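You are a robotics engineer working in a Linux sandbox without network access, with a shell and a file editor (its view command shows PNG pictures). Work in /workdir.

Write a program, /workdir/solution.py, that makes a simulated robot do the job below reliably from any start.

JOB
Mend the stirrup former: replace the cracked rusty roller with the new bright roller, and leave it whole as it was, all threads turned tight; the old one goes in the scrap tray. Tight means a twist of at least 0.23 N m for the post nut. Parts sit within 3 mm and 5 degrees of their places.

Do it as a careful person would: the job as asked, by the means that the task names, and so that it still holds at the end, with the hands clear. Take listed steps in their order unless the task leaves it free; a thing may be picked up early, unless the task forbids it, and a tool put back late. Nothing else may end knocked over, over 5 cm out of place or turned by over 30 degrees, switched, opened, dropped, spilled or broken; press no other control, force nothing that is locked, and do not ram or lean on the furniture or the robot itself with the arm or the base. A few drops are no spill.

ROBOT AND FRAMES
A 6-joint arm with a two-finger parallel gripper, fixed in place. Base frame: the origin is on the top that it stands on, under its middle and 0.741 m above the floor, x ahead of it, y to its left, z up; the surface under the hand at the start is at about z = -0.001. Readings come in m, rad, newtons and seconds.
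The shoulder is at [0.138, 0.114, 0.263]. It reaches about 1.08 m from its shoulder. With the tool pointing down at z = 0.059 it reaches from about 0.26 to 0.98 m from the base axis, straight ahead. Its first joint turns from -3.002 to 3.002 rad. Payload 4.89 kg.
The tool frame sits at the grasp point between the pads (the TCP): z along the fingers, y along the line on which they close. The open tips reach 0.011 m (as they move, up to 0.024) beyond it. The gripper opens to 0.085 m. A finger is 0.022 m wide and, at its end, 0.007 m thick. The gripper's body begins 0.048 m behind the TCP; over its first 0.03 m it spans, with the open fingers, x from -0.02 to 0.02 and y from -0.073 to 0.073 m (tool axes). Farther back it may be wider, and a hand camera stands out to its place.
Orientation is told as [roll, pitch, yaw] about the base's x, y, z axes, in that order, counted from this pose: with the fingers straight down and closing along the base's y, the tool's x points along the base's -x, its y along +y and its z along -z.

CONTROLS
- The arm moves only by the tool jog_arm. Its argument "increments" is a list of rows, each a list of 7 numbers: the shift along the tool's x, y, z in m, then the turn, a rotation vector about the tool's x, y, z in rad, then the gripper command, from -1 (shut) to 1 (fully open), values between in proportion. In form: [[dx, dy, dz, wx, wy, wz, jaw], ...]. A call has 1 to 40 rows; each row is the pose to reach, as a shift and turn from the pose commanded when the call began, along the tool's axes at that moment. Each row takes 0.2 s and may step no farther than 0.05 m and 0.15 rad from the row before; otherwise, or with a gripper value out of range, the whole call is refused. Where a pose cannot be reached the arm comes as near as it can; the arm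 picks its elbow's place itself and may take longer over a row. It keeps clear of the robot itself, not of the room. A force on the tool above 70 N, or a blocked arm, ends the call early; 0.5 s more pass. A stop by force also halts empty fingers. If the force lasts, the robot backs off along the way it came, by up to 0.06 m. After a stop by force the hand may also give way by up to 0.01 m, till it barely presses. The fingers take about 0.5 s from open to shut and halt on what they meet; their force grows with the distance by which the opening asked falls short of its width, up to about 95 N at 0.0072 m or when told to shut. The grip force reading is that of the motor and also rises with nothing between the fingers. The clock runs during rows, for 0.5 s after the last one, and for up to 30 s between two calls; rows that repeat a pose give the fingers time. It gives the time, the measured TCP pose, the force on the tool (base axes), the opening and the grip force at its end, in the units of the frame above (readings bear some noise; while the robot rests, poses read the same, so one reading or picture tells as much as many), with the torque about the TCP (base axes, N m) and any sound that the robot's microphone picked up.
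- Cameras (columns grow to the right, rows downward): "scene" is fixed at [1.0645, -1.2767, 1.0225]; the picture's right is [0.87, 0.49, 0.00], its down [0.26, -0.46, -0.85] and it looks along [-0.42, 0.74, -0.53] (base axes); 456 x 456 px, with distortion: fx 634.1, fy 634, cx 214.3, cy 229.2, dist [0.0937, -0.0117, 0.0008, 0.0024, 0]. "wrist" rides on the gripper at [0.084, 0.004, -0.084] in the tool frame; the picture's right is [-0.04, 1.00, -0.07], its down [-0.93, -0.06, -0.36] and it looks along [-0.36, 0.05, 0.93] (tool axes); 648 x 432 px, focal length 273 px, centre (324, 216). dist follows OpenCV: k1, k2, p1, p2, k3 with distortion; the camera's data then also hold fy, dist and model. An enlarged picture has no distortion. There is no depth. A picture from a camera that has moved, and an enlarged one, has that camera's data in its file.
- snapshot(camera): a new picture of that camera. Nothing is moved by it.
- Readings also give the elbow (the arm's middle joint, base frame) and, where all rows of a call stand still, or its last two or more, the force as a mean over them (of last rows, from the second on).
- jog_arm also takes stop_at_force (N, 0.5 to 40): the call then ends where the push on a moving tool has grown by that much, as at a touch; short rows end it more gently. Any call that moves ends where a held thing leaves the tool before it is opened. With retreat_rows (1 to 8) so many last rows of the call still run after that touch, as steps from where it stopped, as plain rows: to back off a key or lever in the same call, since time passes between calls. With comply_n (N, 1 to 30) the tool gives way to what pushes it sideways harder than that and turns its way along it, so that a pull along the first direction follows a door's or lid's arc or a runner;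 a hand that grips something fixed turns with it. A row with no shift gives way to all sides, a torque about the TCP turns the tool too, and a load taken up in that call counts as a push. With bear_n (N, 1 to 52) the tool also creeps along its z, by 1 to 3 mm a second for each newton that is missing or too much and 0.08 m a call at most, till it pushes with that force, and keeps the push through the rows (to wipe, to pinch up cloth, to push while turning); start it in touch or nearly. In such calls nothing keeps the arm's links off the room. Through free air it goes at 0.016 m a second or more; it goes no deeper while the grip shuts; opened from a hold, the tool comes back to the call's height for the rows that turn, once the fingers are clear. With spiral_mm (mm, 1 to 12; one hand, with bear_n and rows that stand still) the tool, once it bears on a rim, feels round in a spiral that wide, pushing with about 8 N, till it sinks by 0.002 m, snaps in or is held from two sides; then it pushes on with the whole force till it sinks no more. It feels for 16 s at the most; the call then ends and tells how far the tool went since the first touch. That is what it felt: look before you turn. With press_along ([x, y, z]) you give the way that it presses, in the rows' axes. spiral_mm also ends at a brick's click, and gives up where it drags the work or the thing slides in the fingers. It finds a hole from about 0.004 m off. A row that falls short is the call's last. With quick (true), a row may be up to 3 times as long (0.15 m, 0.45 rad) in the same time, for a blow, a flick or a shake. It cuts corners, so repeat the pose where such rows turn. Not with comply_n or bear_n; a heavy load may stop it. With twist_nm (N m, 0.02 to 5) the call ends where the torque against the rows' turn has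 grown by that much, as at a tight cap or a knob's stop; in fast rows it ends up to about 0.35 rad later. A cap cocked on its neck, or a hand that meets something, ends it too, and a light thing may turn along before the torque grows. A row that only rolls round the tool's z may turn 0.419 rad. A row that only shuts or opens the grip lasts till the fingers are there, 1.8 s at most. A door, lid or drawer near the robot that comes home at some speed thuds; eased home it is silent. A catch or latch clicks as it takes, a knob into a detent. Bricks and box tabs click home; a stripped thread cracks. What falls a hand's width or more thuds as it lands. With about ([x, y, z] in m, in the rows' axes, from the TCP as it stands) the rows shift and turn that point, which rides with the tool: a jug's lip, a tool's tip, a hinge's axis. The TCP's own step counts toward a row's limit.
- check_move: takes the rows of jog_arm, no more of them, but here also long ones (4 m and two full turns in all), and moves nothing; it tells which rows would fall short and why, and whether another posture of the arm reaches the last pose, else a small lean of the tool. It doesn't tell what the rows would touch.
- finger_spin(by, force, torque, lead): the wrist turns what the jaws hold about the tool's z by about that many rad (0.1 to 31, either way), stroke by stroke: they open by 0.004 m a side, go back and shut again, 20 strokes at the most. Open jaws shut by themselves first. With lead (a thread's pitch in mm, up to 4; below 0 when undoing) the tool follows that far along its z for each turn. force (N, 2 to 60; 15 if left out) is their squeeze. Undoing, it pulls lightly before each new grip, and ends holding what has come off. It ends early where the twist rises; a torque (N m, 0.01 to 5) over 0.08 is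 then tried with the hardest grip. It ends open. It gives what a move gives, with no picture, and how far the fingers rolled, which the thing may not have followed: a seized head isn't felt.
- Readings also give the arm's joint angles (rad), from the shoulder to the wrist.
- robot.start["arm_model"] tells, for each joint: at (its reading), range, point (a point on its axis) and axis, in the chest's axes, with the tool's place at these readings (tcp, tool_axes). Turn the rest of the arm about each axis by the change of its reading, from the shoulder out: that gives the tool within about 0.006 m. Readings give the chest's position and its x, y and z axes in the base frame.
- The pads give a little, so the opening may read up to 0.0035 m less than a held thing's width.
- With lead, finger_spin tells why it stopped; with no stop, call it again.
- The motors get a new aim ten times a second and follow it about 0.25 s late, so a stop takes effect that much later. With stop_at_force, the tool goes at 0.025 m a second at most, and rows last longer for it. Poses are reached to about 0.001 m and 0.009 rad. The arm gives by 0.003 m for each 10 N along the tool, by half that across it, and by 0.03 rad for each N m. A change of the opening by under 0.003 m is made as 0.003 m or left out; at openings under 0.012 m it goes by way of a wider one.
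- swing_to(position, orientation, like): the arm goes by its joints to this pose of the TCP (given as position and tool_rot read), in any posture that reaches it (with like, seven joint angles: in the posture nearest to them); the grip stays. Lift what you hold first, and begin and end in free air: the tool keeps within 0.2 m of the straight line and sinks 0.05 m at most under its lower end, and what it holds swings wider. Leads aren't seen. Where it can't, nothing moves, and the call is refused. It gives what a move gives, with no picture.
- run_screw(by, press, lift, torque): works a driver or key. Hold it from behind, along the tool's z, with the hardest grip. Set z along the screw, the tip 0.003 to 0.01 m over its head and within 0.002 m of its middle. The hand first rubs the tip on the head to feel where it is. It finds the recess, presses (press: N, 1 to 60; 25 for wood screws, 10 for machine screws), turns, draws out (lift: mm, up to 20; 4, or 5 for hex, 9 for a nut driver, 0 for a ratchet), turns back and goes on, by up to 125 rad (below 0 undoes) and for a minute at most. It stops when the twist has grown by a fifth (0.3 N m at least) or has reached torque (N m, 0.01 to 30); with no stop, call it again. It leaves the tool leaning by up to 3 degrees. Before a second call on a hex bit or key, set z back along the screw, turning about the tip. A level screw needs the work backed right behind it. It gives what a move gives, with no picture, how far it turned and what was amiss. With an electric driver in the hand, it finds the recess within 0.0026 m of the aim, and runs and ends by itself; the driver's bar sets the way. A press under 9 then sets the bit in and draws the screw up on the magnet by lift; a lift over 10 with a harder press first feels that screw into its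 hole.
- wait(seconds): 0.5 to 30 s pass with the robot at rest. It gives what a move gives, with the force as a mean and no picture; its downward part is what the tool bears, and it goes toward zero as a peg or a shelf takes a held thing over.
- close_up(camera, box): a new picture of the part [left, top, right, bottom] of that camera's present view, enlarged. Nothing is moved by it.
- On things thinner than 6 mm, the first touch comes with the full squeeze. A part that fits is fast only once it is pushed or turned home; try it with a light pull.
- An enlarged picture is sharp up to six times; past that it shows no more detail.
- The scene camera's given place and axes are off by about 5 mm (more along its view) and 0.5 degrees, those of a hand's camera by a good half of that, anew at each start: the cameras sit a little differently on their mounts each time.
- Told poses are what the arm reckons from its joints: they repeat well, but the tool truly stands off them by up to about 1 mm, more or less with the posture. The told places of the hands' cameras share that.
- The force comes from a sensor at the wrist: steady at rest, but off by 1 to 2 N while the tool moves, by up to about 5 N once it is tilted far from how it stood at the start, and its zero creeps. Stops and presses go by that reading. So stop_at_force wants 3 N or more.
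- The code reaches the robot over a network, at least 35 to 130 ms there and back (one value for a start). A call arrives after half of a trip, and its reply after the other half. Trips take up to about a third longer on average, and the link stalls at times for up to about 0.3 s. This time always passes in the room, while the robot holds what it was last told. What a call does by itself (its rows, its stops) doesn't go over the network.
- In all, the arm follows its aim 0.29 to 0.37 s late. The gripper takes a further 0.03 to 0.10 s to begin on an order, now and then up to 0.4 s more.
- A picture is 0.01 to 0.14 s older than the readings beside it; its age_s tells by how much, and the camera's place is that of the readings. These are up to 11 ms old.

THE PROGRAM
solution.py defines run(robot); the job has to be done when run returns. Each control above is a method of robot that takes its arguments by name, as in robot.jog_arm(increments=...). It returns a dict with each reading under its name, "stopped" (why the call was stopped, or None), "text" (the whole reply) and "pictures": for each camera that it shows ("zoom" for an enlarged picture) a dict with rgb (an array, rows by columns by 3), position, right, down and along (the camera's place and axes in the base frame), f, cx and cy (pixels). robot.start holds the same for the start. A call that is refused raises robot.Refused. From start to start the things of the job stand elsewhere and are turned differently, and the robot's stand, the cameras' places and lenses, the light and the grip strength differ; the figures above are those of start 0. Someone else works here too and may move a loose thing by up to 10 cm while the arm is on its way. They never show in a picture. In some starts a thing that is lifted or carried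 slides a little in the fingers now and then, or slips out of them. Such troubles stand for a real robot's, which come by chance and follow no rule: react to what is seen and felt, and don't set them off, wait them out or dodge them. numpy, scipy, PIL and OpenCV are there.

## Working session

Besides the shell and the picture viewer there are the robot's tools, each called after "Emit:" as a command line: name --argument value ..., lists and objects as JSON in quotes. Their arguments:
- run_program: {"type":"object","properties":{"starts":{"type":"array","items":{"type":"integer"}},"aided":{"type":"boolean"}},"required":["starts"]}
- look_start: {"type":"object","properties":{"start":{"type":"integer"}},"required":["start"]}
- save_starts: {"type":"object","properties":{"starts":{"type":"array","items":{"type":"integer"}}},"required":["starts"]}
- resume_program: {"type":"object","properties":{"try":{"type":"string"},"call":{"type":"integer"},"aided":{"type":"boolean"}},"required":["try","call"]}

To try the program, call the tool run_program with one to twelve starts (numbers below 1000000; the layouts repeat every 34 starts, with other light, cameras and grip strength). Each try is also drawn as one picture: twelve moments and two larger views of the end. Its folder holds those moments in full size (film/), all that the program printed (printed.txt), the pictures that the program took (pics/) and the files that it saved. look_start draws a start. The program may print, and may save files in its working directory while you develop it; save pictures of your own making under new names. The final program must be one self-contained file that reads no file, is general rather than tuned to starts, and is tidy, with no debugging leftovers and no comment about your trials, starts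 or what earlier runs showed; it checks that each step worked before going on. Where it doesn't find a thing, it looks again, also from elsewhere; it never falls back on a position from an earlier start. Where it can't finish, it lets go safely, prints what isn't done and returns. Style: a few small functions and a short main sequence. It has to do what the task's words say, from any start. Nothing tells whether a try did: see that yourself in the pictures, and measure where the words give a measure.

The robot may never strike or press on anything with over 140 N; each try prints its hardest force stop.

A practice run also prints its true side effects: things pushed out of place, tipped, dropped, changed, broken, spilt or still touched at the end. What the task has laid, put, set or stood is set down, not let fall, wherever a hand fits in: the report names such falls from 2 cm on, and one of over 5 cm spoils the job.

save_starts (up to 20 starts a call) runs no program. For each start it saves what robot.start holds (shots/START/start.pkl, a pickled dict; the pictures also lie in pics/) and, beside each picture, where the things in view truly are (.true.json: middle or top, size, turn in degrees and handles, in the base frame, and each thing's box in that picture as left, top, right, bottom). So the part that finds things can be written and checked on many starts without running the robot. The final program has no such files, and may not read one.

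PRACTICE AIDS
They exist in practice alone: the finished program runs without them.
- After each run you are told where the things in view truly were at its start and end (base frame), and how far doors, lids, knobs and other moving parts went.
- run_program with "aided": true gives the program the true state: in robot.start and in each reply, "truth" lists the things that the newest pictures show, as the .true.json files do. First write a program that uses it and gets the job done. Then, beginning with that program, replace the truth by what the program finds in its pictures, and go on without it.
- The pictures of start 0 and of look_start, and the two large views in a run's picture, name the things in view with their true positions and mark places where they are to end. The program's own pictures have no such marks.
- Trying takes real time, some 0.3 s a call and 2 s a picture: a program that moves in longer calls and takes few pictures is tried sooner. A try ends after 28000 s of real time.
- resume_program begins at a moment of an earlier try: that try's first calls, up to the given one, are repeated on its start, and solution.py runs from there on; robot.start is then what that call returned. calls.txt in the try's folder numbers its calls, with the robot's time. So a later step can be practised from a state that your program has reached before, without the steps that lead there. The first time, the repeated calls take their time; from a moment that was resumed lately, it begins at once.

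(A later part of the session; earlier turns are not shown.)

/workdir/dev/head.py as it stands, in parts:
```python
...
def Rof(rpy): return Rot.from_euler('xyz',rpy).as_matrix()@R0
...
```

Emit:
resume_program --try "006_start0" --call 101 --aided true

```text
start 0: the program ran to its end; ended at 483 s after 38 calls; force stops 0; side effects: none; picture: runs/007_start0/film.png
truly, at the start (base frame, m): bright roller middle [0.32, -0.12, 0.015], turned -118.0 degrees; brass collar middle [0.345, 0.083, 0.059], turned -40.0 degrees; post nut middle [0.345, 0.083, 0.069], turned -40.0 degrees; cracked rusty roller middle [0.345, 0.083, 0.036], turned -40.0 degrees; mend tray top [0.542, -0.163, 0.003], turned -45.0 degrees; scrap tray middle [0.542, -0.163, 0.016], turned -45.0 degrees; combination spanner middle [0.622, -0.035, 0.018], turned -49.0 degrees; leaflet middle [0.678, 0.123, 0.132], turned -42.0 degrees
truly, at the end (base frame, m): bright roller middle [0.345, 0.083, 0.036], turned -120.0 degrees; brass collar middle [0.346, 0.083, 0.059], turned -38.0 degrees; post nut middle [0.345, 0.083, 0.069], turned -35.0 degrees; cracked rusty roller middle [0.543, -0.162, 0.019], turned -39.0 degrees; mend tray top [0.542, -0.163, 0.003], turned -45.0 degrees; stirrup former lever middle [0.29, 0.158, 0.018], turned to 0.0 degrees (shut 0.0, open 100.0); combination spanner middle [0.622, -0.035, 0.018], turned -49.0 degrees; scrap tray middle [0.542, -0.163, 0.016], turned -45.0 degrees; leaflet middle [0.678, 0.123, 0.132], turned -42.0 degrees
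truly, parts that move: stirrup former lever turns from 0 (shut) to 100 (open) degrees: 0 at the start, 0 to 0 on the way, 0 at the end
.002, 0.001] F [0.5, -0.5, 0.0] T [0.07, 0.06, 0.03] w 0.0168 g 46.2 None
   TRUE post nut [0.345, 0.082, 0.085] -30.0 0
   TRUE brass collar [0.346, 0.083, 0.059] -38.0 0
   TRUE cracked rusty roller [0.543, -0.162, 0.019] -39.0 0
   TRUE bright roller [0.345, 0.083, 0.036] -120.0 0
move [0.345 0.083 0.09 ] t 331.8 p [0.3452, 0.0831, 0.0998] r [0.0, -0.002, 0.001] F [-0.2, 0.3, 1.5] T [0.02, 0.04, 0.04] w 0.0168 g 46.4 stopped in row 9: the force on the tool changed by as much as was asked; the commanded pose now lies on the row's line, as far along as the tool got
     | stopped in row 9: the force on the tool changed by as much as was asked; the commanded pose now lies on the row's line, as far along as the tool got
   TRUE post nut [0.345, 0.083, 0.078] -30.0 0
   TRUE brass collar [0.346, 0.083, 0.059] -38.0 0
   TRUE cracked rusty roller [0.543, -0.162, 0.019] -39.0 0
   TRUE bright roller [0.345, 0.083, 0.036] -120.0 0
finger_spin{'by': 31, 'force': 20, 'torque': 0.4, 'lead': 1.5} t 393.0 p [0.3445, 0.0827, 0.0945] r [-0.005, 0.004, -2.799] F [0.7, -0.5, -0.8] T [0.08, 0.1, 0.01] w 0.0255 g 0.0 None
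     | mean force: [0.51, -0.25, -0.59]
     | fingers rolled: 18.5
     | strokes: 7
   TRUE post nut [0.345, 0.083, 0.074] -10.0 0
   TRUE brass collar [0.346, 0.083, 0.059] -38.0 0
   TRUE cracked rusty roller [0.543, -0.162, 0.019] -39.0 0
   TRUE bright roller [0.345, 0.083, 0.036] -120.0 0
finger_spin{'by': 31, 'force': 20, 'torque': 0.4, 'lead': 1.5} t 462.7 p [0.3447, 0.083, 0.0903] r [0.011, -0.007, -2.796] F [0.7, -1.0, -0.1] T [0.14, 0.09, 0.01] w 0.0255 g 0.0 None
     | mean force: [1.06, -0.37, -0.56]
     | fingers rolled: 18.85
     | strokes: 7
   TRUE post nut [0.345, 0.083, 0.069] -10.0 0
   TRUE brass collar [0.346, 0.083, 0.059] -38.0 0
   TRUE cracked rusty roller [0.543, -0.162, 0.019] -39.0 0
   TRUE bright roller [0.345, 0.083, 0.036] -120.0 0
finger_spin{'by': 31, 'force': 20, 'torque': 0.4, 'lead': 1.5} t 482.5 p [0.3449, 0.0832, 0.0899] r [-0.005, 0.005, -0.063] F [0.7, -0.2, -0.2] T [0.05, 0.09, 0.01] w 0.0255 g 0.1 the twist at the wrist rose to the torque asked for
     | mean force: [0.6, -0.19, -0.13]
     | fingers rolled: 0.314
     | strokes: 2
     | stopped: the twist at the wrist rose to the torque asked for
   TRUE post nut [0.345, 0.083, 0.069] -35.0 0
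   TRUE brass collar [0.346, 0.083, 0.059] -38.0 0
   TRUE cracked rusty roller [0.543, -0.162, 0.019] -39.0 0
   TRUE bright roller [0.345, 0.083, 0.036] -120.0 0
```

```bash
cd /workdir; D=$(ls -d runs/* | tail -1); echo $D; grep -v 'TRUE cracked' $D/printed.txt | head -42 | cut -c1-175; cat $D/calls.txt | tail -22| tr '\n' ';'
```

```text
runs/007_start0
move [ 0.32   -0.12    0.0328] t 288.5 p [0.3204, -0.1204, 0.0333] r [0.001, 0.002, 0.878] F [0.3, -0.4, 0.4] T [0.05, 0.04, 0.03] w 0.0705 g 0.1 None
grip t 290.3 p [0.3204, -0.1203, 0.0329] r [0.001, 0.002, 0.878] F [0.6, -0.3, 0.9] T [0.14, 0.15, 0.03] w 0.0461 g 55.4 None
     | mean force: [0.37, -0.22, 1.27]
move [ 0.32 -0.12  0.15] t 291.6 p [0.3202, -0.1198, 0.1497] r [0.005, -0.004, 0.868] F [0.3, -0.7, -3.4] T [0.11, 0.03, 0.01] w 0.0461 g 54.3 None
move [0.345 0.083 0.15 ] t 293.5 p [0.344, 0.0833, 0.1494] r [-0.004, -0.002, 0.876] F [0.1, -0.9, -3.0] T [0.11, 0.01, 0.01] w 0.0461 g 54.2 None
move [0.345 0.083 0.115] t 294.4 p [0.3449, 0.0823, 0.1151] r [-0.001, 0.003, 0.878] F [0.2, -0.6, -2.8] T [0.07, 0.03, 0.02] w 0.0461 g 54.4 None
   TRUE brass collar [0.36, -0.261, 0.005] -39.0 0
   TRUE bright roller [0.345, 0.082, 0.097] -119.0 0
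move [0.345 0.083 0.045] t 299.5 p [0.3452, 0.0831, 0.0542] r [0.0, 0.005, 0.868] F [0.3, -0.8, -3.0] T [0.12, 0.03, 0.02] w 0.0461 g 54.2 stopped in row 23: the force on the 
     | stopped in row 23: the force on the tool changed by as much as was asked; the commanded pose now lies on the row's line, as far along as the tool got
   TRUE brass collar [0.36, -0.261, 0.005] -39.0 0
   TRUE bright roller [0.345, 0.083, 0.037] -119.0 0
grip t 300.6 p [0.3452, 0.0831, 0.0543] r [0.0, 0.005, 0.869] F [0.3, -0.4, -0.5] T [0.06, 0.04, 0.02] w 0.06 g 0.0 None
     | mean force: [0.36, -0.58, -1.02]
move [0.345 0.083 0.15 ] t 301.9 p [0.3443, 0.0826, 0.1504] r [0.003, -0.004, 0.867] F [0.0, -0.2, -0.4] T [0.03, 0.0, -0.01] w 0.06 g 0.0 None
   TRUE brass collar [0.36, -0.261, 0.005] -39.0 0
   TRUE bright roller [0.345, 0.083, 0.036] -120.0 0
move [ 0.36   -0.2605  0.15  ] t 304.4 p [0.3616, -0.2609, 0.1505] r [0.007, -0.002, 0.878] F [0.5, -0.3, -0.3] T [0.03, 0.08, 0.02] w 0.0499 g 0.0 None
move [ 0.36   -0.2605  0.0241] t 306.4 p [0.36, -0.2605, 0.0238] r [-0.007, 0.004, 0.869] F [0.0, -0.3, 0.5] T [0.05, -0.01, 0.03] w 0.0499 g 0.0 None
grip t 307.4 p [0.3606, -0.2616, 0.0239] r [-0.007, 0.004, 0.869] F [0.3, 0.2, 0.1] T [-0.02, 0.04, 0.02] w 0.036 g 46.7 None
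     | mean force: [0.1, 0.0, 0.85]
move [ 0.36   -0.2605  0.15  ] t 308.9 p [0.36, -0.2597, 0.1499] r [-0.002, 0.0, 0.876] F [0.4, 0.3, -1.2] T [-0.03, 0.04, -0.01] w 0.036 g 46.7 None
move [0.345 0.083 0.15 ] t 311.5 p [0.3447, 0.0826, 0.1499] r [-0.002, 0.0, 0.876] F [0.5, -0.2, -0.6] T [0.02, 0.04, 0.02] w 0.036 g 46.6 None
move [0.345 0.083 0.106] t 312.5 p [0.3449, 0.0833, 0.1064] r [0.005, -0.002, 0.867] F [0.4, 0.2, -1.0] T [-0.03, 0.06, 0.04] w 0.036 g 46.6 None
   TRUE brass collar [0.346, 0.084, 0.088] -39.0 1
   TRUE bright roller [0.345, 0.083, 0.036] -120.0 0
move [0.345 0.083 0.07 ] t 316.6 p [0.3449, 0.083, 0.0779] r [0.0, 0.002, 0.876] F [0.1, 0.0, -1.1] T [0.01, 0.03, 0.03] w 0.036 g 46.2 stopped in row 17: the force on the too
     | stopped in row 17: the force on the tool changed by as much as was asked; the commanded pose now lies on the row's line, as far along as the tool got
   TRUE brass collar [0.346, 0.083, 0.059] -38.0 0
   TRUE bright roller [0.345, 0.083, 0.036] -120.0 0
grip t 318.1 p [0.345, 0.083, 0.0778] r [-0.002, 0.002, 0.876] F [0.8, -0.6, -0.4] T [0.09, 0.11, 0.02] w 0.0499 g 0.1 None
     | mean force: [0.4, -0.38, -0.13]
move [0.345 0.083 0.15 ] t 319.1 p [0.3448, 0.083, 0.1496] r [-0.002, 0.0, 0.876] F [0.2, -0.4, -0.2] T [0.06, 0.03, 0.0] w 0.0499 g 0.3 None
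   TRUE brass collar [0.346, 0.083, 0.059] -38.0 0
   TRUE bright roller [0.345, 0.083, 0.036] -120.0 0
move [ 0.42 -0.22  0.15] t 321.4 p [0.419, -0.2213, 0.15] r [0.005, 0.002, -0.009] F [0.3, -0.6, -0.4] T [0.07, 0.05, 0.01] w 0.0299 g 0.0 None
move [ 0.42   -0.22    0.0244] t 323.5 p [0.4206, -0.2197, 0.024] r [-0.004, -0.002, 0.002] F [0.4, -0.3, 0.1] T [0.04, 0.04, 0.03] w 0.0299 g 0.2 None
grip t 324.5 p [0.4198, -0.2196, 0.0243] r [-0.004, -0.002, 0.002] F [0.1, 0.0, 0.1] T [0.0, 0.03, 0.01] w 0.0168 g 45.8 None
     | mean force: [0.23, 0.02, 0.3]
move [ 0.42 -0.22  0.15] t 326.0 p [0.42, -0.2198, 0.1503] r [0.002, 0.0, 0.001] F [0.6, -0.1, -0.8] T [0.0, 0.09, -0.01] w 0.0168 g 46.1 None
move [0.345 0.083 0.15 ] t 328.4 p [0.3451, 0.0829, 0.1492] r [0.0, 0.0, 0.001] F [0.8, -0.2, -0.5] T [0.02, 0.09, 0.02] w 0.0168 g 46.5 None
move [0.345 0.083 0.106] t 329.4 p [0.345, 0.0823, 0.1063] r [0.0, -0.002, 0.001] F [0.5, -0.5, 0.0] T [0.07, 0.06, 0.03] w 0.0168 g 46.2 None
118 312.5 s jog_arm;119 312.6 s snapshot;120 316.6 s jog_arm;121 316.6 s snapshot;122 318.1 s jog_arm;123 319.1 s jog_arm;124 319.2 s snapshot;125 321.4 s jog_arm;126 323.5 s jog_arm;127 324.5 s jog_arm;128 326.0 s jog_arm;129 328.4 s jog_arm;130 329.4 s jog_arm;131 329.4 s snapshot;132 331.8 s jog_arm;133 331.8 s snapshot;134 393.0 s finger_spin;135 393.0 s snapshot;136 462.7 s finger_spin;137 462.8 s snapshot;138 482.5 s finger_spin;139 482.5 s snapshot;
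```

Emit:
save_starts --starts '[34,35,36,37,38,39,40,41,42,43,44,45,46,47,48,49,50,51,52,53]'

```text
shots/34: start.pkl, pics/000_scene.true.json, pics/000_wrist.true.json
shots/35: start.pkl, pics/000_scene.true.json, pics/000_wrist.true.json
shots/36: start.pkl, pics/000_scene.true.json, pics/000_wrist.true.json
shots/37: start.pkl, pics/000_scene.true.json, pics/000_wrist.true.json
shots/38: start.pkl, pics/000_scene.true.json, pics/000_wrist.true.json
shots/39: start.pkl, pics/000_scene.true.json, pics/000_wrist.true.json
shots/40: start.pkl, pics/000_scene.true.json, pics/000_wrist.true.json
shots/41: start.pkl, pics/000_scene.true.json, pics/000_wrist.true.json
shots/42: start.pkl, pics/000_scene.true.json, pics/000_wrist.true.json
shots/43: start.pkl, pics/000_scene.true.json, pics/000_wrist.true.json
shots/44: start.pkl, pics/000_scene.true.json, pics/000_wrist.true.json
shots/45: start.pkl, pics/000_scene.true.json, pics/000_wrist.true.json
shots/46: start.pkl, pics/000_scene.true.json, pics/000_wrist.true.json
shots/47: start.pkl, pics/000_scene.true.json, pics/000_wrist.true.json
shots/48: start.pkl, pics/000_scene.true.json, pics/000_wrist.true.json
shots/49: start.pkl, pics/000_scene.true.json, pics/000_wrist.true.json
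shots/50: start.pkl, pics/000_scene.true.json, pics/000_wrist.true.json
shots/51: start.pkl, pics/000_scene.true.json, pics/000_wrist.true.json
shots/52: start.pkl, pics/000_scene.true.json, pics/000_wrist.true.json
shots/53: start.pkl, pics/000_scene.true.json, pics/000_wrist.true.json
```

```bash
cd /workdir; cat > dev/summ2.py <<'E'
import pickle,json,numpy as np
exec(open('dev/head.py').read())
np.set_printoptions(precision=3,suppress=True,linewidth=200)
def T(s):
    o={}
    for c in('scene','wrist'):
        for x in json.load(open(f'shots/{s}/pics/000_{c}.true.json'))['things']: o[x['name']]=x
    return o
for s in list(range(0,20))+list(range(34,44)):
    d=pickle.load(open(f'shots/{s}/start.pkl','rb'))
    R=Rof(d['tool_rot']); w=d['pictures']['wrist']; sc=d['pictures']['scene']; t=T(s)
    print(s,R.T@(w['position']-d['position']),R.T@w['along'],w['f'],'dist' in w,'| sc',sc['f'],sc.get('model'),sc['position'],'|',t['post nut']['centre'],t['post nut']['yaw'],t['bright roller']['centre'])
E
python3 dev/summ2.py
```

```text
0 [ 0.084  0.003 -0.083] [-0.364  0.047  0.93 ] 272.8 False | sc 634.1 radial [ 1.065 -1.277  1.022] | [0.345, 0.083, 0.069] -40.0 [0.32, -0.12, 0.015]
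1 [ 0.081 -0.005 -0.085] [-0.468  0.055  0.882] 250.9 False | sc 621.6 radial [ 0.045 -0.229  1.327] | [0.439, -0.054, 0.068] -40.0 [0.564, -0.189, 0.014]
2 [ 0.085 -0.002 -0.086] [-0.498 -0.018  0.867] 294.3 False | sc 473.9 radial [ 0.627 -0.49   0.964] | [0.418, -0.053, 0.068] -43.0 [0.498, -0.204, 0.014]
3 [ 0.079  0.005 -0.083] [-0.367 -0.067  0.928] 298.7 False | sc 621.6 radial [ 0.773 -0.932  1.133] | [0.363, -0.589, 0.065] 95.0 [0.429, -0.415, 0.011]
4 [ 0.074  0.001 -0.08 ] [-0.35  -0.029  0.936] 267.0 False | sc 621.6 radial [ 0.249 -0.554  1.317] | [0.361, -0.128, 0.067] -43.0 [0.357, -0.296, 0.012]
5 [ 0.085  0.006 -0.084] [-0.357  0.003  0.934] 275.7 False | sc 445.1 radial [ 0.637 -0.635  1.035] | [0.346, -0.587, 0.064] 96.0 [0.366, -0.353, 0.01]
6 [ 0.075 -0.    -0.08 ] [-0.486  0.049  0.872] 242.6 False | sc 539.4 radial [ 0.308 -1.106  0.63 ] | [0.314, -0.204, 0.062] -52.0 [0.276, -0.348, 0.008]
7 [ 0.083 -0.003 -0.083] [-0.4    0.069  0.914] 270.5 False | sc 466.3 radial [ 0.854 -0.755  0.693] | [0.421, -0.029, 0.063] -48.0 [0.504, -0.191, 0.009]
8 [ 0.083 -0.002 -0.084] [-0.479 -0.005  0.878] 300.5 False | sc 627.8 radial [ 0.536 -0.978  1.078] | [0.343, -0.076, 0.067] -49.0 [0.403, -0.288, 0.013]
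9 [ 0.08  -0.    -0.082] [-0.492 -0.03   0.87 ] 251.1 False | sc 424.0 radial [0.663 0.087 1.046] | [0.623, -0.081, 0.069] -176.0 [0.414, -0.041, 0.015]
10 [ 0.078 -0.002 -0.083] [-0.364  0.028  0.931] 238.7 False | sc 485.5 radial [ 0.262 -0.281  0.96 ] | [0.402, -0.078, 0.068] -40.0 [0.419, -0.27, 0.014]
11 [ 0.074  0.004 -0.082] [-0.495 -0.003  0.869] 275.5 False | sc 501.0 radial [ 0.62  -0.562  1.037] | [0.313, -0.61, 0.062] 91.0 [0.485, -0.48, 0.008]
12 [ 0.082  0.003 -0.083] [-0.434  0.033  0.9  ] 254.8 False | sc 495.9 radial [ 0.46  -0.458  0.955] | [0.43, -0.063, 0.067] -50.0 [0.586, -0.223, 0.013]
13 [ 0.084 -0.002 -0.085] [-0.359 -0.008  0.933] 247.1 False | sc 634.1 radial [ 0.238 -0.428  0.969] | [0.431, -0.053, 0.068] -45.0 [0.479, -0.299, 0.014]
14 [ 0.08   0.005 -0.085] [-0.431  0.053  0.901] 249.3 False | sc 473.9 radial [0.069 0.994 0.813] | [0.287, 0.596, 0.066] -91.0 [0.146, 0.611, 0.012]
15 [ 0.073 -0.003 -0.08 ] [-0.43   0.012  0.903] 238.1 False | sc 477.2 radial [ 0.248 -0.569  0.943] | [0.323, -0.098, 0.068] -45.0 [0.339, -0.29, 0.014]
16 [ 0.077  0.003 -0.086] [-0.369 -0.058  0.927] 242.9 False | sc 513.6 radial [ 0.359 -0.287  1.015] | [0.357, -0.025, 0.064] -48.0 [0.289, -0.169, 0.01]
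17 [ 0.077  0.002 -0.081] [-0.358  0.007  0.934] 288.0 False | sc 524.9 radial [ 0.4   -0.437  0.996] | [0.398, -0.108, 0.065] -38.0 [0.525, -0.27, 0.011]
18 [ 0.08  -0.001 -0.084] [-0.349  0.063  0.935] 261.0 False | sc 536.9 radial [ 0.242 -0.446  0.977] | [0.415, -0.034, 0.07] -45.0 [0.341, -0.181, 0.016]
19 [ 0.073 -0.004 -0.08 ] [-0.363 -0.055  0.93 ] 282.6 False | sc 475.9 radial [ 0.421 -0.911  0.677] | [0.305, -0.117, 0.063] -44.0 [0.396, -0.304, 0.009]
34 [ 0.08   0.003 -0.08 ] [-0.419  0.031  0.908] 290.4 False | sc 538.7 radial [ 0.181 -0.367  0.968] | [0.345, 0.083, 0.069] -40.0 [0.32, -0.12, 0.015]
35 [ 0.081 -0.    -0.085] [-0.38   0.049  0.924] 277.6 False | sc 450.5 radial [-0.13  -0.094  0.746] | [0.439, -0.054, 0.068] -40.0 [0.564, -0.189, 0.014]
36 [ 0.079  0.    -0.08 ] [-0.402 -0.038  0.915] 300.4 False | sc 500.4 radial [ 0.205 -0.365  0.962] | [0.418, -0.053, 0.068] -43.0 [0.498, -0.204, 0.014]
37 [ 0.078 -0.006 -0.083] [-0.437  0.059  0.898] 274.5 False | sc 444.8 radial [ 0.585 -0.51   0.961] | [0.363, -0.589, 0.065] 95.0 [0.429, -0.415, 0.011]
38 [ 0.08   0.002 -0.086] [-0.414 -0.065  0.908] 255.5 False | sc 521.6 radial [ 0.19  -0.569  0.933] | [0.361, -0.129, 0.067] -43.0 [0.357, -0.296, 0.012]
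39 [ 0.075 -0.001 -0.081] [-0.434  0.044  0.9  ] 248.8 False | sc 422.6 radial [ 0.579 -0.608  1.05 ] | [0.345, -0.587, 0.064] 96.0 [0.365, -0.353, 0.01]
40 [ 0.077  0.001 -0.085] [-0.38  -0.047  0.924] 288.7 False | sc 545.1 radial [ 0.309 -0.984  0.789] | [0.314, -0.204, 0.062] -52.0 [0.276, -0.348, 0.008]
41 [ 0.081  0.    -0.081] [-0.423 -0.028  0.906] 264.3 False | sc 615.4 radial [ 0.93  -1.112  0.765] | [0.421, -0.029, 0.063] -48.0 [0.504, -0.191, 0.009]
42 [ 0.081 -0.002 -0.086] [-0.408  0.037  0.912] 298.6 False | sc 496.2 radial [-0.132 -0.24   0.815] | [0.343, -0.076, 0.067] -49.0 [0.403, -0.288, 0.013]
43 [ 0.075 -0.007 -0.081] [-0.359  0.041  0.932] 252.3 False | sc 615.4 radial [1.159 0.347 1.153] | [0.623, -0.081, 0.069] -176.0 [0.414, -0.041, 0.015]
```

```bash
cd /workdir; df -h . | tail -1; cat > dev/aided1.py <<'E'
import numpy as np, pickle, cv2
from scipy.spatial.transform import Rotation as Rot
R0=np.diag([-1.,1,-1]); Z=np.array([0,0,1.])
LOG=open('log.txt','w'); DATA=[]
def log(*a): print(*a,file=LOG,flush=True)
def Rof(rpy): return Rot.from_euler('xyz',rpy).as_matrix()@R0
def Ry(y): return Rof([0,0,y])
def tips(w): return 0.011+np.sqrt(0.0575**2-(0.037-(0.085-w)/2)**2)-0.044
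def jawof(w): return float(np.clip(2*w/0.085-1,-1,1))
def wrap(a,p=2*np.pi): return (a+p/2)%p-p/2
class Trouble(Exception): pass
def show(tag,r):
    log(tag,'t',r['time_s'],'p',r['position'],'r',r['tool_rot'],'F',r['ft_force'],'T',r['torque'],'w',r['width'],'g',r['finger_force'],(r['stopped'] or '')[:200])
    known=('time_s','position','tool_rot','ft_force','torque','width','finger_force','joint angles','elbow','chest','joints allow','truth','mean force','stopped')
    for l in r['text'].split('\n'):
        if not l.startswith(known): log('     |',l[:300])
class Arm:
    def __init__(s,robot):
        s.r=robot; s.last=robot.start; s.w=0.085; s.sync(); s.T={t['name']:t for t in robot.start['truth']}
    def sync(s): s.p=np.array(s.last['position']); s.R=Rof(s.last['tool_rot'])
    def yaw(s):
        j=s.last['joint angles']; y=j[0]-j[6]; return y+wrap(s.last['tool_rot'][2]-y)
    def near(s,yaw,p,period=2*np.pi):
        j1=np.arctan2(p[1],p[0])-np.arcsin(0.168/np.hypot(p[0],p[1]))
        return j1+wrap(yaw-j1,period)
    def move(s,p,yaw=None,w=None,step=0.045,**kw):
        if w is not None: s.w=w
        y0=s.yaw(); yaw=y0 if yaw is None else yaw
        n=int(max(np.ceil(np.linalg.norm(p-s.p)/step),np.ceil(abs(yaw-y0)/0.135),1))
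        rows=[[*(s.R.T@(p-s.p)*k/n),*Rot.from_matrix(s.R.T@Ry(y0+(yaw-y0)*k/n)).as_rotvec(),jawof(s.w)] for k in range(1,n+1)]
        s.last=s.r.jog_arm(increments=[[float(x) for x in r] for r in rows],**kw)
        show('move '+str(np.round(p,4))+' %.3f'%yaw,s.last)
        m=np.array(s.last['position'])
        if s.last['stopped'] or np.linalg.norm(m-p)>0.002: s.sync()
        else: s.p=p+0.2*(m-p); s.R=Ry(yaw)@Rot.from_rotvec(0.2*Rot.from_matrix(Ry(yaw).T@Rof(s.last['tool_rot'])).as_rotvec()).as_matrix()
        if s.last['stopped'] and 'force on the tool changed' not in s.last['stopped']: raise Trouble(s.last['stopped'])
        return s.last
    def grip(s,w):
        s.w=w; s.last=s.r.jog_arm(increments=[[0,0,0,0,0,0,jawof(w)]]); show('grip',s.last); return s.last
    def call(s,name,**kw):
        s.last=getattr(s.r,name)(**kw); show(name+str(kw),s.last); s.sync(); return s.last
    def keep(s,tag,r,cam):
        pic=dict(r['pictures'][cam]); pic['png']=cv2.imencode('.png',pic.pop('rgb'))[1]
        for t in r.get('truth',[]): s.T[t['name']]=t
        DATA.append(dict(tag=tag,pic=pic,truth=dict(s.T),pos=s.last['position'],rot=s.last['tool_rot'],width=s.last['width']))
        log('   PIC',tag,[(k,s.T[k]['centre'],s.T[k]['yaw'],s.T[k]['tilt']) for k in ('post nut','brass collar','cracked rusty roller','bright roller','scrap tray') if k in s.T])
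        return r['pictures'][cam]
    def snap(s,tag,cam='wrist'): return s.keep(tag,s.r.snapshot(camera=cam),cam)
    def zoom(s,tag,P,half):
        R=Rof(s.last['tool_rot']); s0=s.r.start; w=s0['pictures']['wrist']; Ra=Rof(s0['tool_rot'])
        d=Ra@(R.T@(P-s.last['position']))+s0['position']-w['position']
        z=d@w['along']; u=w['cx']+w['f']*(d@w['right'])/z; v=w['cy']+w['f']*(d@w['down'])/z
        h=min(216,max(36,half*w['f']/z)); u=np.clip(u,1.5*h,648-1.5*h); v=np.clip(v,h,432-h)
        return s.keep(tag,s.r.close_up(camera='wrist',box=[int(u-1.5*h),int(v-h),int(u+1.5*h),int(v+h)]),'zoom')
    def xy(s,n): return np.array([*s.T[n]['centre'][:2],0])
def job(a):
    a.move(a.p*[1,1,0]+Z*0.33)
    c=a.xy('post nut'); psi=np.radians(a.T['brass collar']['yaw']); z0=a.T['bright roller']['foot_top_z'][0]
    c[2]=z0; yaw=a.near(psi+np.pi/2,c); H=0.15
    a.move(c+Z*0.32,yaw); a.snap('over'); a.snap('scene1','scene')
    ex=np.array([np.cos(psi),np.sin(psi),0]); ey=np.cross(Z,ex)
    a.move(c+Z*0.30+ex*0.2-ey*0.15,yaw); a.snap('over2')
    a.move(c+Z*0.22,yaw); a.zoom('cal_hi',c+Z*0.06,0.08)
    y1=a.near(yaw,c); j1=a.near(0,c)*0+a.last['joint angles'][0]
    for k in (-1,0,1):
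        a.move(c+Z*0.125,j1+k*2.0); a.zoom('cal',c+Z*0.066,0.035)
    best=[]
    for dx in np.arange(-0.12,0.3,0.01):
        for dy in np.arange(-0.22,-0.1,0.01):
            q=c+dx*ex+dy*ey
            cl=min(np.linalg.norm((q-a.xy('bright roller'))[:2])-0.03,np.linalg.norm((q-a.xy('scrap tray'))[:2])-0.09,-dy-0.075,np.hypot(*q[:2])-0.27)
            best.append((min(cl,0.06)-0.05*np.hypot(dx,dy),q))
    best.sort(key=lambda x:-x[0]); qn=best[0][1]; qc=next(q for _,q in best if np.linalg.norm(q-qn)>0.07)
    ny=a.near(np.radians(a.T['post nut']['yaw'])+np.pi/2,c,np.pi/3)
    a.move(c+Z*0.105,ny,w=0.03); a.move(c+Z*(0.067+tips(0.017)),step=0.004,stop_at_force=5)
    for k in range(6):
        r=a.call('finger_spin',by=-31,force=25,torque=1.5,lead=-1.5)
        if r['stopped']: break
    if 'come off' not in (r['stopped'] or ''): raise Trouble('nut')
    a.w=0.010
    def carry(to,yaw,tag,half):
        a.move(a.p*[1,1,0]+Z*(z0+H)); a.move(to*[1,1,0]+Z*(z0+H),a.near(yaw,to)); a.zoom('held '+tag,a.p-Z*0.012,half)
    def put(to,z,w):
        a.move(to*[1,1,0]+Z*(z0+z+0.012)); a.move(to*[1,1,0]+Z*(z0+z-0.012),step=0.002,stop_at_force=4); a.grip(w); a.move(a.p*[1,1,0]+Z*(z0+H))
    def take(n,h,z,wo,wc,yaw,period=2*np.pi):
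        for k in range(3):
            q=a.xy(n)+Z*z0
            a.move(q+Z*H,a.near(yaw,q),w=wo); a.snap('above '+n)
            q=a.xy(n)+Z*z0
            if n=='post nut': yaw=a.yaw()+wrap(np.radians(a.T[n]['yaw'])+np.pi/2-a.yaw(),np.pi/3)
            a.move(q+Z*(h+0.06),a.near(yaw,q)); a.zoom('near '+n,q+Z*h,0.04)
            if np.linalg.norm(a.xy(n)+Z*z0-q)<0.003: break
        a.move(q+Z*(z+0.025)); a.move(q+Z*z,step=0.005,stop_at_force=6); a.grip(wc)
        if abs(a.last['width']-wc)<0.003: raise Trouble('empty')
    carry(qn,yaw,'nut',0.03); put(qn,0.025,0.03)
    take('brass collar',0.066,0.056+tips(0.036),0.05,0.029,yaw); a.move(a.p+Z*0.03,step=0.004,stop_at_force=25)
    carry(qc,yaw,'collar',0.035); put(qc,0.025,0.05)
    take('cracked rusty roller',0.053,0.033+tips(0.046),0.062,0.039,yaw); a.move(a.p+Z*0.04,step=0.005,stop_at_force=40)
    a.snap('scene2','scene')
    t=a.xy('scrap tray'); carry(t,yaw,'old',0.04); a.snap('tray'); t=a.xy('scrap tray'); put(t,0.037,0.06)
    take('bright roller',0.032,0.012+tips(0.046),0.066,0.039,yaw)
    carry(c,yaw,'new',0.04); a.move(c+Z*0.116); a.move(c+Z*0.045,step=0.003,stop_at_force=6); a.grip(0.06); a.move(c+Z*H)
    take('brass collar',0.012,0.002+tips(0.036),0.05,0.029,yaw)
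    carry(c,yaw,'collar',0.035); a.move(c+Z*0.107); a.move(c+Z*0.07,step=0.002,stop_at_force=6); a.grip(0.05); a.move(c+Z*H)
    take('post nut',0.008,0.001+tips(0.017),0.03,0.010,yaw)
    carry(c,a.last['joint angles'][0],'nut',0.03); a.move(c+Z*0.107); a.move(c+Z*0.09,step=0.001,stop_at_force=4)
    for k in range(6):
        r=a.call('finger_spin',by=31,force=25,torque=0.45,lead=1.5)
        if r['stopped']: break
    a.w=0.03; a.move(c+Z*0.125,yaw); a.zoom('end',c+Z*0.066,0.035); a.move(c+Z*0.2)
def run(robot):
    a=Arm(robot)
    try: job(a)
    except Trouble as e:
        print('TROUBLE',str(e)[:100]); a.call('wait',seconds=2); a.snap('trouble'); a.snap('trouble scene','scene')
    finally: pickle.dump(DATA,open('data.pkl','wb'))
E
cp dev/aided1.py solution.py
```

```text
/dev/vda        252G  1.6G   80G   2% /
```

Emit:
run_program --starts '[1,3,5,9,14,26]' --aided true

```text
start 1: the program ran to its end; ended at 299 s after 84 calls; force stops 0; side effects: none; picture: runs/009_start1/film.png
truly, at the start (base frame, m): bright roller middle [0.564, -0.189, 0.014], turned 57.0 degrees; brass collar middle [0.439, -0.054, 0.058], turned -40.0 degrees; post nut middle [0.439, -0.054, 0.068], turned -40.0 degrees; cracked rusty roller middle [0.439, -0.054, 0.035], turned -40.0 degrees; mend tray top [0.515, -0.334, 0.002], turned -48.0 degrees; stirrup former lever middle [0.384, 0.022, 0.017], turned to 0.0 degrees (shut 0.0, open 100.0); leaflet middle [0.773, 0.028, 0.13], turned -47.0 degrees
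truly, at the end (base frame, m): bright roller middle [0.44, -0.053, 0.035], turned 59.0 degrees; brass collar middle [0.461, -0.255, 0.004], turned -47.0 degrees; post nut middle [0.349, -0.162, 0.002], turned 20.0 degrees; cracked rusty roller middle [0.516, -0.334, 0.018], turned -40.0 degrees; mend tray top [0.515, -0.334, 0.002], turned -48.0 degrees; scrap tray middle [0.515, -0.334, 0.015], turned -48.0 degrees; stirrup former lever middle [0.384, 0.022, 0.017], turned to 0.0 degrees (shut 0.0, open 100.0); combination spanner middle [0.737, -0.189, 0.016], turned -62.0 degrees; leaflet middle [0.773, 0.028, 0.13], turned -47.0 degrees
truly, parts that move: stirrup former lever turns from 0 (shut) to 100 (open) degrees: 0 at the start, 0 to 0 on the way, 0 at the end
TROUBLE stopped in row 1: the held thing left the tool; the commanded pose is now the measured one

start 3: the program ran to its end; ended at 477 s after 108 calls; force stops 0; side effects: none; picture: runs/009_start3/film.png
truly, at the start (base frame, m): bright roller middle [0.429, -0.415, 0.011], turned -117.0 degrees; brass collar middle [0.363, -0.589, 0.055], turned 95.0 degrees; post nut middle [0.363, -0.589, 0.065], turned 95.0 degrees; cracked rusty roller middle [0.363, -0.589, 0.032], turned 95.0 degrees; mend tray top [0.421, -0.234, -0.001], turned 94.0 degrees; scrap tray middle [0.421, -0.234, 0.012], turned 94.0 degrees
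truly, at the end (base frame, m): bright roller middle [0.363, -0.589, 0.032], turned -117.0 degrees; brass collar middle [0.363, -0.59, 0.055], turned -3.0 degrees; post nut middle [0.363, -0.589, 0.065], turned 79.0 degrees; cracked rusty roller middle [0.421, -0.234, 0.015], turned 95.0 degrees; mend tray top [0.421, -0.234, -0.001], turned 94.0 degrees; stirrup former lever middle [0.348, -0.682, 0.014], turned to 0.0 degrees (shut 0.0, open 100.0); combination spanner middle [0.256, -0.364, 0.013], turned 125.0 degrees; leaflet middle [0.05, -0.455, 0.127], turned 98.0 degrees; scrap tray middle [0.421, -0.234, 0.012], turned 94.0 degrees
truly, parts that move: stirrup former lever turns from 0 (shut) to 100 (open) degrees: 0 at the start, 0 to 0 on the way, 0 at the end

start 5: the program ran to its end; ended at 252 s after 52 calls; force stops 0; side effects: none; picture: runs/009_start5/film.png
truly, at the start (base frame, m): bright roller middle [0.366, -0.353, 0.01], turned 81.0 degrees; brass collar middle [0.346, -0.587, 0.054], turned 96.0 degrees; post nut middle [0.346, -0.587, 0.064], turned 96.0 degrees; cracked rusty roller middle [0.346, -0.587, 0.032], turned 96.0 degrees; mend tray top [0.501, -0.349, -0.002], turned 107.0 degrees; scrap tray middle [0.501, -0.349, 0.012], turned 107.0 degrees; stirrup former lever middle [0.332, -0.68, 0.013], turned to 0.0 degrees (shut 0.0, open 100.0); combination spanner middle [0.228, -0.293, 0.013], turned 79.0 degrees; leaflet middle [0.018, -0.614, 0.127], turned 90.0 degrees
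truly, at the end (base frame, m): bright roller middle [0.366, -0.353, 0.01], turned 81.0 degrees; brass collar middle [0.493, -0.643, 0.0], turned 95.0 degrees; post nut middle [0.485, -0.572, -0.002], turned -24.0 degrees; cracked rusty roller middle [0.346, -0.587, 0.032], turned 96.0 degrees; mend tray top [0.501, -0.349, -0.002], turned 107.0 degrees; stirrup former lever middle [0.332, -0.68, 0.013], turned to 0.0 degrees (shut 0.0, open 100.0); scrap tray middle [0.501, -0.349, 0.012], turned 107.0 degrees; leaflet middle [0.018, -0.614, 0.127], turned 90.0 degrees; combination spanner middle [0.228, -0.293, 0.013], turned 79.0 degrees
truly, parts that move: stirrup former lever turns from 0 (shut) to 100 (open) degrees: 0 at the start, 0 to 0 on the way, 0 at the end
TROUBLE stopped in row 9: the held thing left the tool; the commanded pose is now the measured one

start 9: the program ran to its end; ended at 472 s after 104 calls; force stops 0; side effects: none; picture: runs/009_start9/film.png
truly, at the start (base frame, m): bright roller middle [0.414, -0.041, 0.015], turned 159.0 degrees; brass collar middle [0.623, -0.081, 0.059], turned -176.0 degrees; post nut middle [0.623, -0.081, 0.069], turned -176.0 degrees; cracked rusty roller middle [0.623, -0.081, 0.037], turned -176.0 degrees; mend tray top [0.475, 0.127, 0.003], turned 107.0 degrees; scrap tray middle [0.475, 0.127, 0.017], turned 107.0 degrees; stirrup former lever middle [0.716, -0.098, 0.018], turned to 0.0 degrees (shut 0.0, open 100.0)
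truly, at the end (base frame, m): bright roller middle [0.623, -0.081, 0.037], turned 160.0 degrees; brass collar middle [0.623, -0.08, 0.059], turned 178.0 degrees; post nut middle [0.623, -0.081, 0.069], turned -168.0 degrees; cracked rusty roller middle [0.475, 0.127, 0.019], turned -176.0 degrees; mend tray top [0.475, 0.127, 0.003], turned 107.0 degrees; stirrup former lever middle [0.716, -0.098, 0.018], turned to 0.0 degrees (shut 0.0, open 100.0); scrap tray middle [0.475, 0.127, 0.017], turned 107.0 degrees; combination spanner middle [0.349, -0.179, 0.018], turned -176.0 degrees; leaflet middle [0.402, -0.426, 0.132], turned 178.0 degrees
truly, parts that move: stirrup former lever turns from 0 (shut) to 100 (open) degrees: 0 at the start, 0 to 0 on the way, 0 at the end

start 14: the program ran to its end; ended at 277 s after 69 calls; force stops 0; side effects: none; picture: runs/009_start14/film.png
truly, at the start (base frame, m): bright roller middle [0.146, 0.611, 0.012], turned 1.0 degrees; brass collar middle [0.287, 0.596, 0.056], turned -91.0 degrees; post nut middle [0.287, 0.596, 0.066], turned -91.0 degrees; cracked rusty roller middle [0.287, 0.596, 0.034], turned -91.0 degrees; mend tray top [0.235, 0.381, 0.0], turned -150.0 degrees
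truly, at the end (base frame, m): bright roller middle [0.146, 0.611, 0.012], turned 6.0 degrees; brass collar middle [0.148, 0.708, 0.002], turned -91.0 degrees; post nut middle [0.145, 0.519, 0.0], turned -151.0 degrees; cracked rusty roller middle [0.235, 0.381, 0.016], turned -91.0 degrees; mend tray top [0.235, 0.381, 0.0], turned -150.0 degrees; stirrup former lever middle [0.31, 0.687, 0.015], turned to 0.0 degrees (shut 0.0, open 100.0); scrap tray middle [0.235, 0.381, 0.014], turned -150.0 degrees; combination spanner middle [0.37, 0.334, 0.015], turned -88.0 degrees; leaflet middle [0.54, 0.42, 0.129], turned -94.0 degrees
truly, parts that move: stirrup former lever turns from 0 (shut) to 100 (open) degrees: 0 at the start, 0 to 0 on the way, 0 at the end
TROUBLE stopped in row 3: the held thing left the tool; the commanded pose is now the measured one

start 26: the program ran to its end; ended at 469 s after 104 calls; force stops 0; side effects: none; picture: runs/009_start26/film.png
truly, at the start (base frame, m): bright roller middle [0.539, -0.002, 0.011], turned -105.0 degrees; brass collar middle [0.405, -0.063, 0.055], turned -47.0 degrees; post nut middle [0.405, -0.063, 0.065], turned -47.0 degrees; cracked rusty roller middle [0.405, -0.063, 0.032], turned -47.0 degrees; mend tray top [0.536, -0.363, -0.001], turned -33.0 degrees; scrap tray middle [0.536, -0.363, 0.012], turned -33.0 degrees
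truly, at the end (base frame, m): bright roller middle [0.406, -0.064, 0.032], turned -105.0 degrees; brass collar middle [0.406, -0.064, 0.055], turned -47.0 degrees; post nut middle [0.405, -0.063, 0.065], turned -99.0 degrees; cracked rusty roller middle [0.536, -0.364, 0.015], turned -47.0 degrees; mend tray top [0.536, -0.363, -0.001], turned -33.0 degrees; stirrup former lever middle [0.359, 0.018, 0.014], turned to 0.0 degrees (shut 0.0, open 100.0); combination spanner middle [0.622, -0.182, 0.014], turned -101.0 degrees; scrap tray middle [0.536, -0.363, 0.012], turned -33.0 degrees; leaflet middle [0.803, -0.007, 0.127], turned -46.0 degrees
truly, parts that move: stirrup former lever turns from 0 (shut) to 100 (open) degrees: 0 at the start, 0 to 0 on the way, 0 at the end
```

```bash
cd /workdir; ls runs; ls $(ls -d runs/* | tail -1)
```

```text
003_start0
004_start0
005_start0
006_start0
007_start0
009_start1
009_start14
009_start26
009_start3
009_start5
009_start9
calls.txt
data.pkl
film
film.png
log.txt
pics
printed.txt
solution.py
```

```bash
cd /workdir; for s in 1 5 14; do echo == $s; grep -B7 -A4 'left the tool' runs/009_start$s/log.txt | sed -e 's/ T \[[^]]*\]//' -e "s/, ('scrap tray.*//" -e 's/cracked rusty roller/old/;s/bright roller/new/g;s/brass //g;s/post //g' | cut -c1-250; done; grep -h -A3 finger_spin runs/009_start{3,26}/log.txt | grep -v '^move' | grep -v '^--' | sed -e 's/ p \[.*\] w/ w/' | tr '\n' ' ' | sed -e 's/finger_spin/\n/g' | tr -s ' ' | cut -c1-220
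```

```text
== 1
   PIC above collar [('nut', [0.349, -0.162, 0.002], 20.0, 0), ('collar', [0.411, -0.213, 0.004], -40.0, 0), ('old', [0.516, -0.334, 0.018], -40.0, 0), ('new', [0.44, -0.053, 0.035], 59.0, 0)
move [ 0.411 -0.213  0.07 ] 0.873 t 288.7 p [0.4105, -0.2132, 0.0704] r [0.0, 0.0, 0.875] F [-0.2, -0.3, 1.0] w 0.05 g 0.0 
   PIC near collar [('nut', [0.349, -0.162, 0.002], 20.0, 0), ('collar', [0.411, -0.213, 0.004], -40.0, 0), ('old', [0.516, -0.334, 0.018], -40.0, 0), ('new', [0.44, -0.053, 0.035], 59.0, 0)
move [ 0.411  -0.213   0.0481] 0.875 t 289.9 p [0.4106, -0.2134, 0.048] r [0.0, 0.0, 0.875] F [0.0, -0.2, 0.7] w 0.05 g 0.0 
move [ 0.411  -0.213   0.0231] 0.875 t 291.7 p [0.411, -0.2133, 0.023] r [-0.001, 0.0, 0.875] F [0.3, -0.1, 0.6] w 0.05 g 0.1 
grip t 293.6 p [0.4109, -0.2133, 0.023] r [0.0, 0.0, 0.875] F [-0.1, 0.0, 0.5] w 0.036 g 79.2 
move [ 0.411  -0.2131  0.148 ] 0.875 t 294.9 p [0.4111, -0.2132, 0.1482] r [0.0, 0.0, 0.875] F [0.0, 0.4, 0.2] w 0.0336 g 1.9 
move [ 0.439 -0.054  0.148] 0.873 t 295.8 p [0.412, -0.2057, 0.1481] r [-0.001, 0.0, 0.875] F [0.1, -0.7, 0.6] w 0.0288 g 0.1 stopped in row 1: the held thing left the tool; the commanded pose is now the measured one
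     | heard: thud
wait{'seconds': 2} t 298.5 p [0.412, -0.2055, 0.1481] r [0.0, 0.0, 0.875] F [-0.1, -0.8, 0.6] w 0.0288 g 0.1 
   PIC trouble [('nut', [0.349, -0.162, 0.002], 20.0, 0), ('collar', [0.461, -0.255, 0.004], -47.0, 0), ('old', [0.516, -0.334, 0.018], -40.0, 0), ('new', [0.44, -0.053, 0.035], 59.0, 0)
   PIC trouble scene [('nut', [0.349, -0.162, 0.002], 20.0, 0), ('collar', [0.461, -0.255, 0.004], -47.0, 0), ('old', [0.516, -0.334, 0.018], -40.0, 0), ('new', [0.44, -0.053, 0.035], 59.0, 0)
== 5
move [ 0.346 -0.587  0.144] -3.037 t 241.0 p [0.3452, -0.5861, 0.1438] r [0.004, 0.002, -3.035] F [-0.1, -0.4, 0.5] w 0.0625 g 0.1 
   PIC above old [('nut', [0.485, -0.572, -0.002], -24.0, 0), ('collar', [0.493, -0.643, 0.0], 95.0, 0), ('cracked rusty roller', [0.346, -0.587, 0.032], 96.0, 0), ('new', [0.366, -0.353, 0.01], 81.0, 0)
move [ 0.346 -0.587  0.107] -3.037 t 242.1 p [0.3455, -0.5864, 0.107] r [0.0, -0.002, -3.035] F [0.5, -0.5, 1.0] w 0.0625 g 0.1 
   PIC near old [('nut', [0.485, -0.572, -0.002], -24.0, 0), ('collar', [0.493, -0.643, 0.0], 95.0, 0), ('cracked rusty roller', [0.346, -0.587, 0.032], 96.0, 0), ('new', [0.366, -0.353, 0.01], 81.0, 0)
move [ 0.346  -0.587   0.0738] -3.035 t 243.1 p [0.3456, -0.5867, 0.0737] r [0.002, -0.002, -3.035] F [0.1, -0.5, 1.0] w 0.0625 g 0.0 
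move [ 0.346  -0.587   0.0488] -3.035 t 244.9 p [0.3453, -0.5867, 0.0487] r [0.0, 0.0, -3.035] F [-0.7, -0.8, 0.7] w 0.0625 g 0.0 
grip t 246.0 p [0.3453, -0.5867, 0.0489] r [0.002, 0.0, -3.035] F [-0.4, -1.1, 1.4] w 0.046 g 28.7 
move [ 0.3459 -0.5869  0.0888] -3.035 t 248.6 p [0.3459, -0.5868, 0.0889] r [0.002, 0.0, -3.035] F [0.4, -0.9, 0.6] w 0.0392 g 0.1 stopped in row 9: the held thing left the tool; the commanded pose is now the measured one
wait{'seconds': 2} t 251.2 p [0.346, -0.5867, 0.0888] r [0.002, 0.0, -3.035] F [0.3, -0.6, 0.5] w 0.0392 g 0.2 
   PIC trouble [('nut', [0.485, -0.572, -0.002], -24.0, 0), ('collar', [0.493, -0.643, 0.0], 95.0, 0), ('old', [0.346, -0.587, 0.032], 96.0, 0), ('new', [0.366, -0.353, 0.01], 81.0, 0)
   PIC trouble scene [('nut', [0.485, -0.572, -0.002], -24.0, 0), ('collar', [0.493, -0.643, 0.0], 95.0, 0), ('old', [0.346, -0.587, 0.032], 96.0, 0), ('new', [0.366, -0.353, 0.01], 81.0, 0)
== 14
move [0.146 0.611 0.146] -0.017 t 267.0 p [0.1451, 0.6105, 0.1464] r [0.0, 0.002, -0.019] F [0.0, -1.3, -0.7] w 0.0665 g 0.0 
   PIC above new [('nut', [0.145, 0.519, 0.0], -151.0, 0), ('collar', [0.148, 0.708, 0.002], -91.0, 0), ('old', [0.235, 0.381, 0.016], -91.0, 0), ('new', [0.146, 0.611, 0.012], 1.0, 0)
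move [0.146 0.611 0.088] -0.017 t 268.3 p [0.1456, 0.6103, 0.0882] r [0.004, 0.004, -0.019] F [-0.4, -0.6, 0.1] w 0.0665 g 0.1 
   PIC near new [('nut', [0.145, 0.519, 0.0], -151.0, 0), ('collar', [0.148, 0.708, 0.002], -91.0, 0), ('old', [0.235, 0.381, 0.016], -91.0, 0), ('new', [0.146, 0.611, 0.012], 1.0, 0)
move [0.146  0.611  0.0548] -0.019 t 269.4 p [0.1457, 0.6107, 0.0552] r [0.004, 0.002, -0.019] F [-0.6, -0.4, 0.2] w 0.0665 g 0.0 
move [0.146  0.611  0.0298] -0.019 t 271.4 p [0.1456, 0.6105, 0.0299] r [0.004, 0.002, -0.019] F [0.0, -0.6, 0.5] w 0.0665 g 0.0 
grip t 272.5 p [0.1456, 0.6104, 0.0301] r [-0.002, 0.0, -0.019] F [0.0, 0.1, 0.0] w 0.046 g 59.6 
move [0.1459 0.6109 0.146 ] -0.019 t 273.9 p [0.1457, 0.6109, 0.1467] r [0.005, -0.002, -0.019] F [-0.6, -0.6, -0.5] w 0.0391 g 0.0 stopped in row 3: the held thing left the tool; the commanded pose is now the measured one
wait{'seconds': 2} t 276.5 p [0.1457, 0.6109, 0.1467] r [0.003, -0.002, -0.019] F [-0.5, -0.4, -0.8] w 0.0389 g 0.0 
   PIC trouble [('nut', [0.145, 0.519, 0.0], -151.0, 0), ('collar', [0.148, 0.708, 0.002], -91.0, 0), ('old', [0.235, 0.381, 0.016], -91.0, 0), ('new', [0.146, 0.611, 0.012], 6.0, 0)
   PIC trouble scene [('nut', [0.145, 0.519, 0.0], -151.0, 0), ('collar', [0.148, 0.708, 0.002], -91.0, 0), ('old', [0.235, 0.381, 0.016], -91.0, 0), ('new', [0.146, 0.611, 0.012], 6.0, 0)

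{'by': -31, 'force': 25, 'torque': 1.5, 'lead': -1.5} t 93.3 w 0.026 g 0.0 | fingers rolled: -14.835 | strokes: 6 
{'by': -31, 'force': 25, 'torque': 1.5, 'lead': -1.5} t 156.4 w 0.026 g 0.0 | fingers rolled: -12.566 | strokes: 5 
{'by': -31, 'force': 25, 'torque': 1.5, 'lead': -1.5} t 217.7 w 0.0168 g 70.1 it has come off its thread and is still held | fingers rolled: -12.566 | strokes: 5 
{'by': 31, 'force': 25, 'torque': 0.45, 'lead': 1.5} t 385.2 w 0.026 g 0.0 | fingers rolled: 18.5 | strokes: 7 
{'by': 31, 'force': 25, 'torque': 0.45, 'lead': 1.5} t 448.2 w 0.026 g 0.0 | fingers rolled: 15.708 | strokes: 6 
{'by': 31, 'force': 25, 'torque': 0.45, 'lead': 1.5} t 474.2 w 0.0264 g 0.1 the twist at the wrist rose to the torque asked for | fingers rolled: 2.74 | strokes: 3 
{'by': -31, 'force': 25, 'torque': 1.5, 'lead': -1.5} t 91.2 w 0.0255 g 0.2 | fingers rolled: -15.01 | strokes: 6 
{'by': -31, 'force': 25, 'torque': 1.5, 'lead': -1.5} t 153.0 w 0.0261 g 0.1 | fingers rolled: -12.566 | strokes: 5 
{'by': -31, 'force': 25, 'torque': 1.5, 'lead': -1.5} t 212.2 w 0.0168 g 75.1 it has come off its thread and is still held | fingers rolled: -12.566 | strokes: 5 
{'by': 31, 'force': 25, 'torque': 0.45, 'lead': 1.5} t 371.8 w 0.0255 g 0.1 | fingers rolled: 17.802 | strokes: 7 
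{'by': 31, 'force': 25, 'torque': 0.45, 'lead': 1.5} t 432.4 w 0.0255 g 0.0 | fingers rolled: 15.708 | strokes: 6 
{'by': 31, 'force': 25, 'torque': 0.45, 'lead': 1.5} t 465.9 w 0.0261 g 0.1 the twist at the wrist rose to the torque asked for | fingers rolled: 3.997 | strokes: 4 
```

```bash
cd /workdir; for s in 1 3 5 9 14 26; do echo == $s; grep -E '^(move|grip)' runs/009_start$s/log.txt | sed -E 's/^(move|grip).* t ([0-9.]+) p \[[^,]*, [^,]*, ([^]]*)\].* F \[[^,]*, [^,]*, ([^]]*)\].* w ([0-9.]+) g ([0-9.]+).*/\1 \2 \5 \6/' | awk '$4>1{printf "%s%s:%s ", ($1=="grip"?"\nG":""), $3*1000,$4}'; echo; done
```

```text
== 1
16.8:12.0 16.8:80.7 16.8:80.3 16.8:80.7 
G36:78.9 36:79.3 36:78.6 36:78.5 36:79.2 36:78.8 
G46:78.6 46:78.2 46:78.3 46:78.1 46:78.2 46:78.5 
G45.6:79.3 45.6:78.4 45.6:78.6 45.6:78.2 45.6:78.3 
G36:79.2 33.6:1.9 
== 3
16.8:69.5 16.8:69.7 16.8:69.8 16.8:69.5 
G36:54.5 36:55.1 36:54.7 36:54.9 36:54.8 36:55.2 
G46:68.7 46:68.0 46:68.0 46:68.6 46:68.1 46:68.3 
G46:67.6 46:68.2 46:67.7 46:67.9 46:68.3 
G36:60.8 36:60.8 36:60.5 36:61.5 36:60.6 
G16.8:54.6 16.8:54.5 16.8:54.3 16.8:54.8 16.8:54.4 
== 5
16.7:35.4 16.7:35.0 16.7:36.0 16.7:35.8 
G36.1:28.7 36.1:27.9 36.1:28.1 36.1:28.5 36.1:27.6 36.1:27.9 
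G46:28.7 
== 9
16.8:58.0 16.8:58.0 16.8:58.5 16.8:58.0 
G35.9:56.1 35.9:56.6 35.9:56.6 35.9:56.0 35.9:56.0 35.9:56.1 
G46:55.8 46:55.7 46:56.3 46:55.9 46:56.3 46:55.5 
G45.6:55.0 45.6:54.9 45.6:55.0 45.6:55.2 45.6:55.7 
G35.9:56.2 35.9:55.7 35.9:55.8 35.9:56.2 35.9:55.6 
G16.8:55.9 16.8:55.6 16.8:56.0 16.8:55.8 16.8:56.2 
== 14
16.8:47.8 16.8:47.0 16.8:47.3 16.8:47.3 
G36.1:45.4 36.1:45.3 36.1:44.9 36.1:45.4 36.1:44.9 36.1:45.3 
G46:52.7 46:52.6 46:52.7 46:52.1 46:52.6 46:51.8 
G46:59.6 
== 26
16.8:74.8 16.8:74.5 16.8:75.2 16.8:74.8 
G36:73.2 36:73.3 36:73.1 36:73.1 36:72.8 36:73.2 
G46.1:72.9 46.1:72.4 46.1:72.1 46.1:72.4 46.1:72.6 46.1:72.4 
G46.1:73.3 46.1:73.2 46.1:72.6 46.1:72.5 46.1:72.4 
G36:73.0 36:72.7 36:72.9 36:72.6 36:72.8 
G16.8:46.0 16.8:45.8 16.8:45.3 16.8:46.1 16.8:46.6 
```

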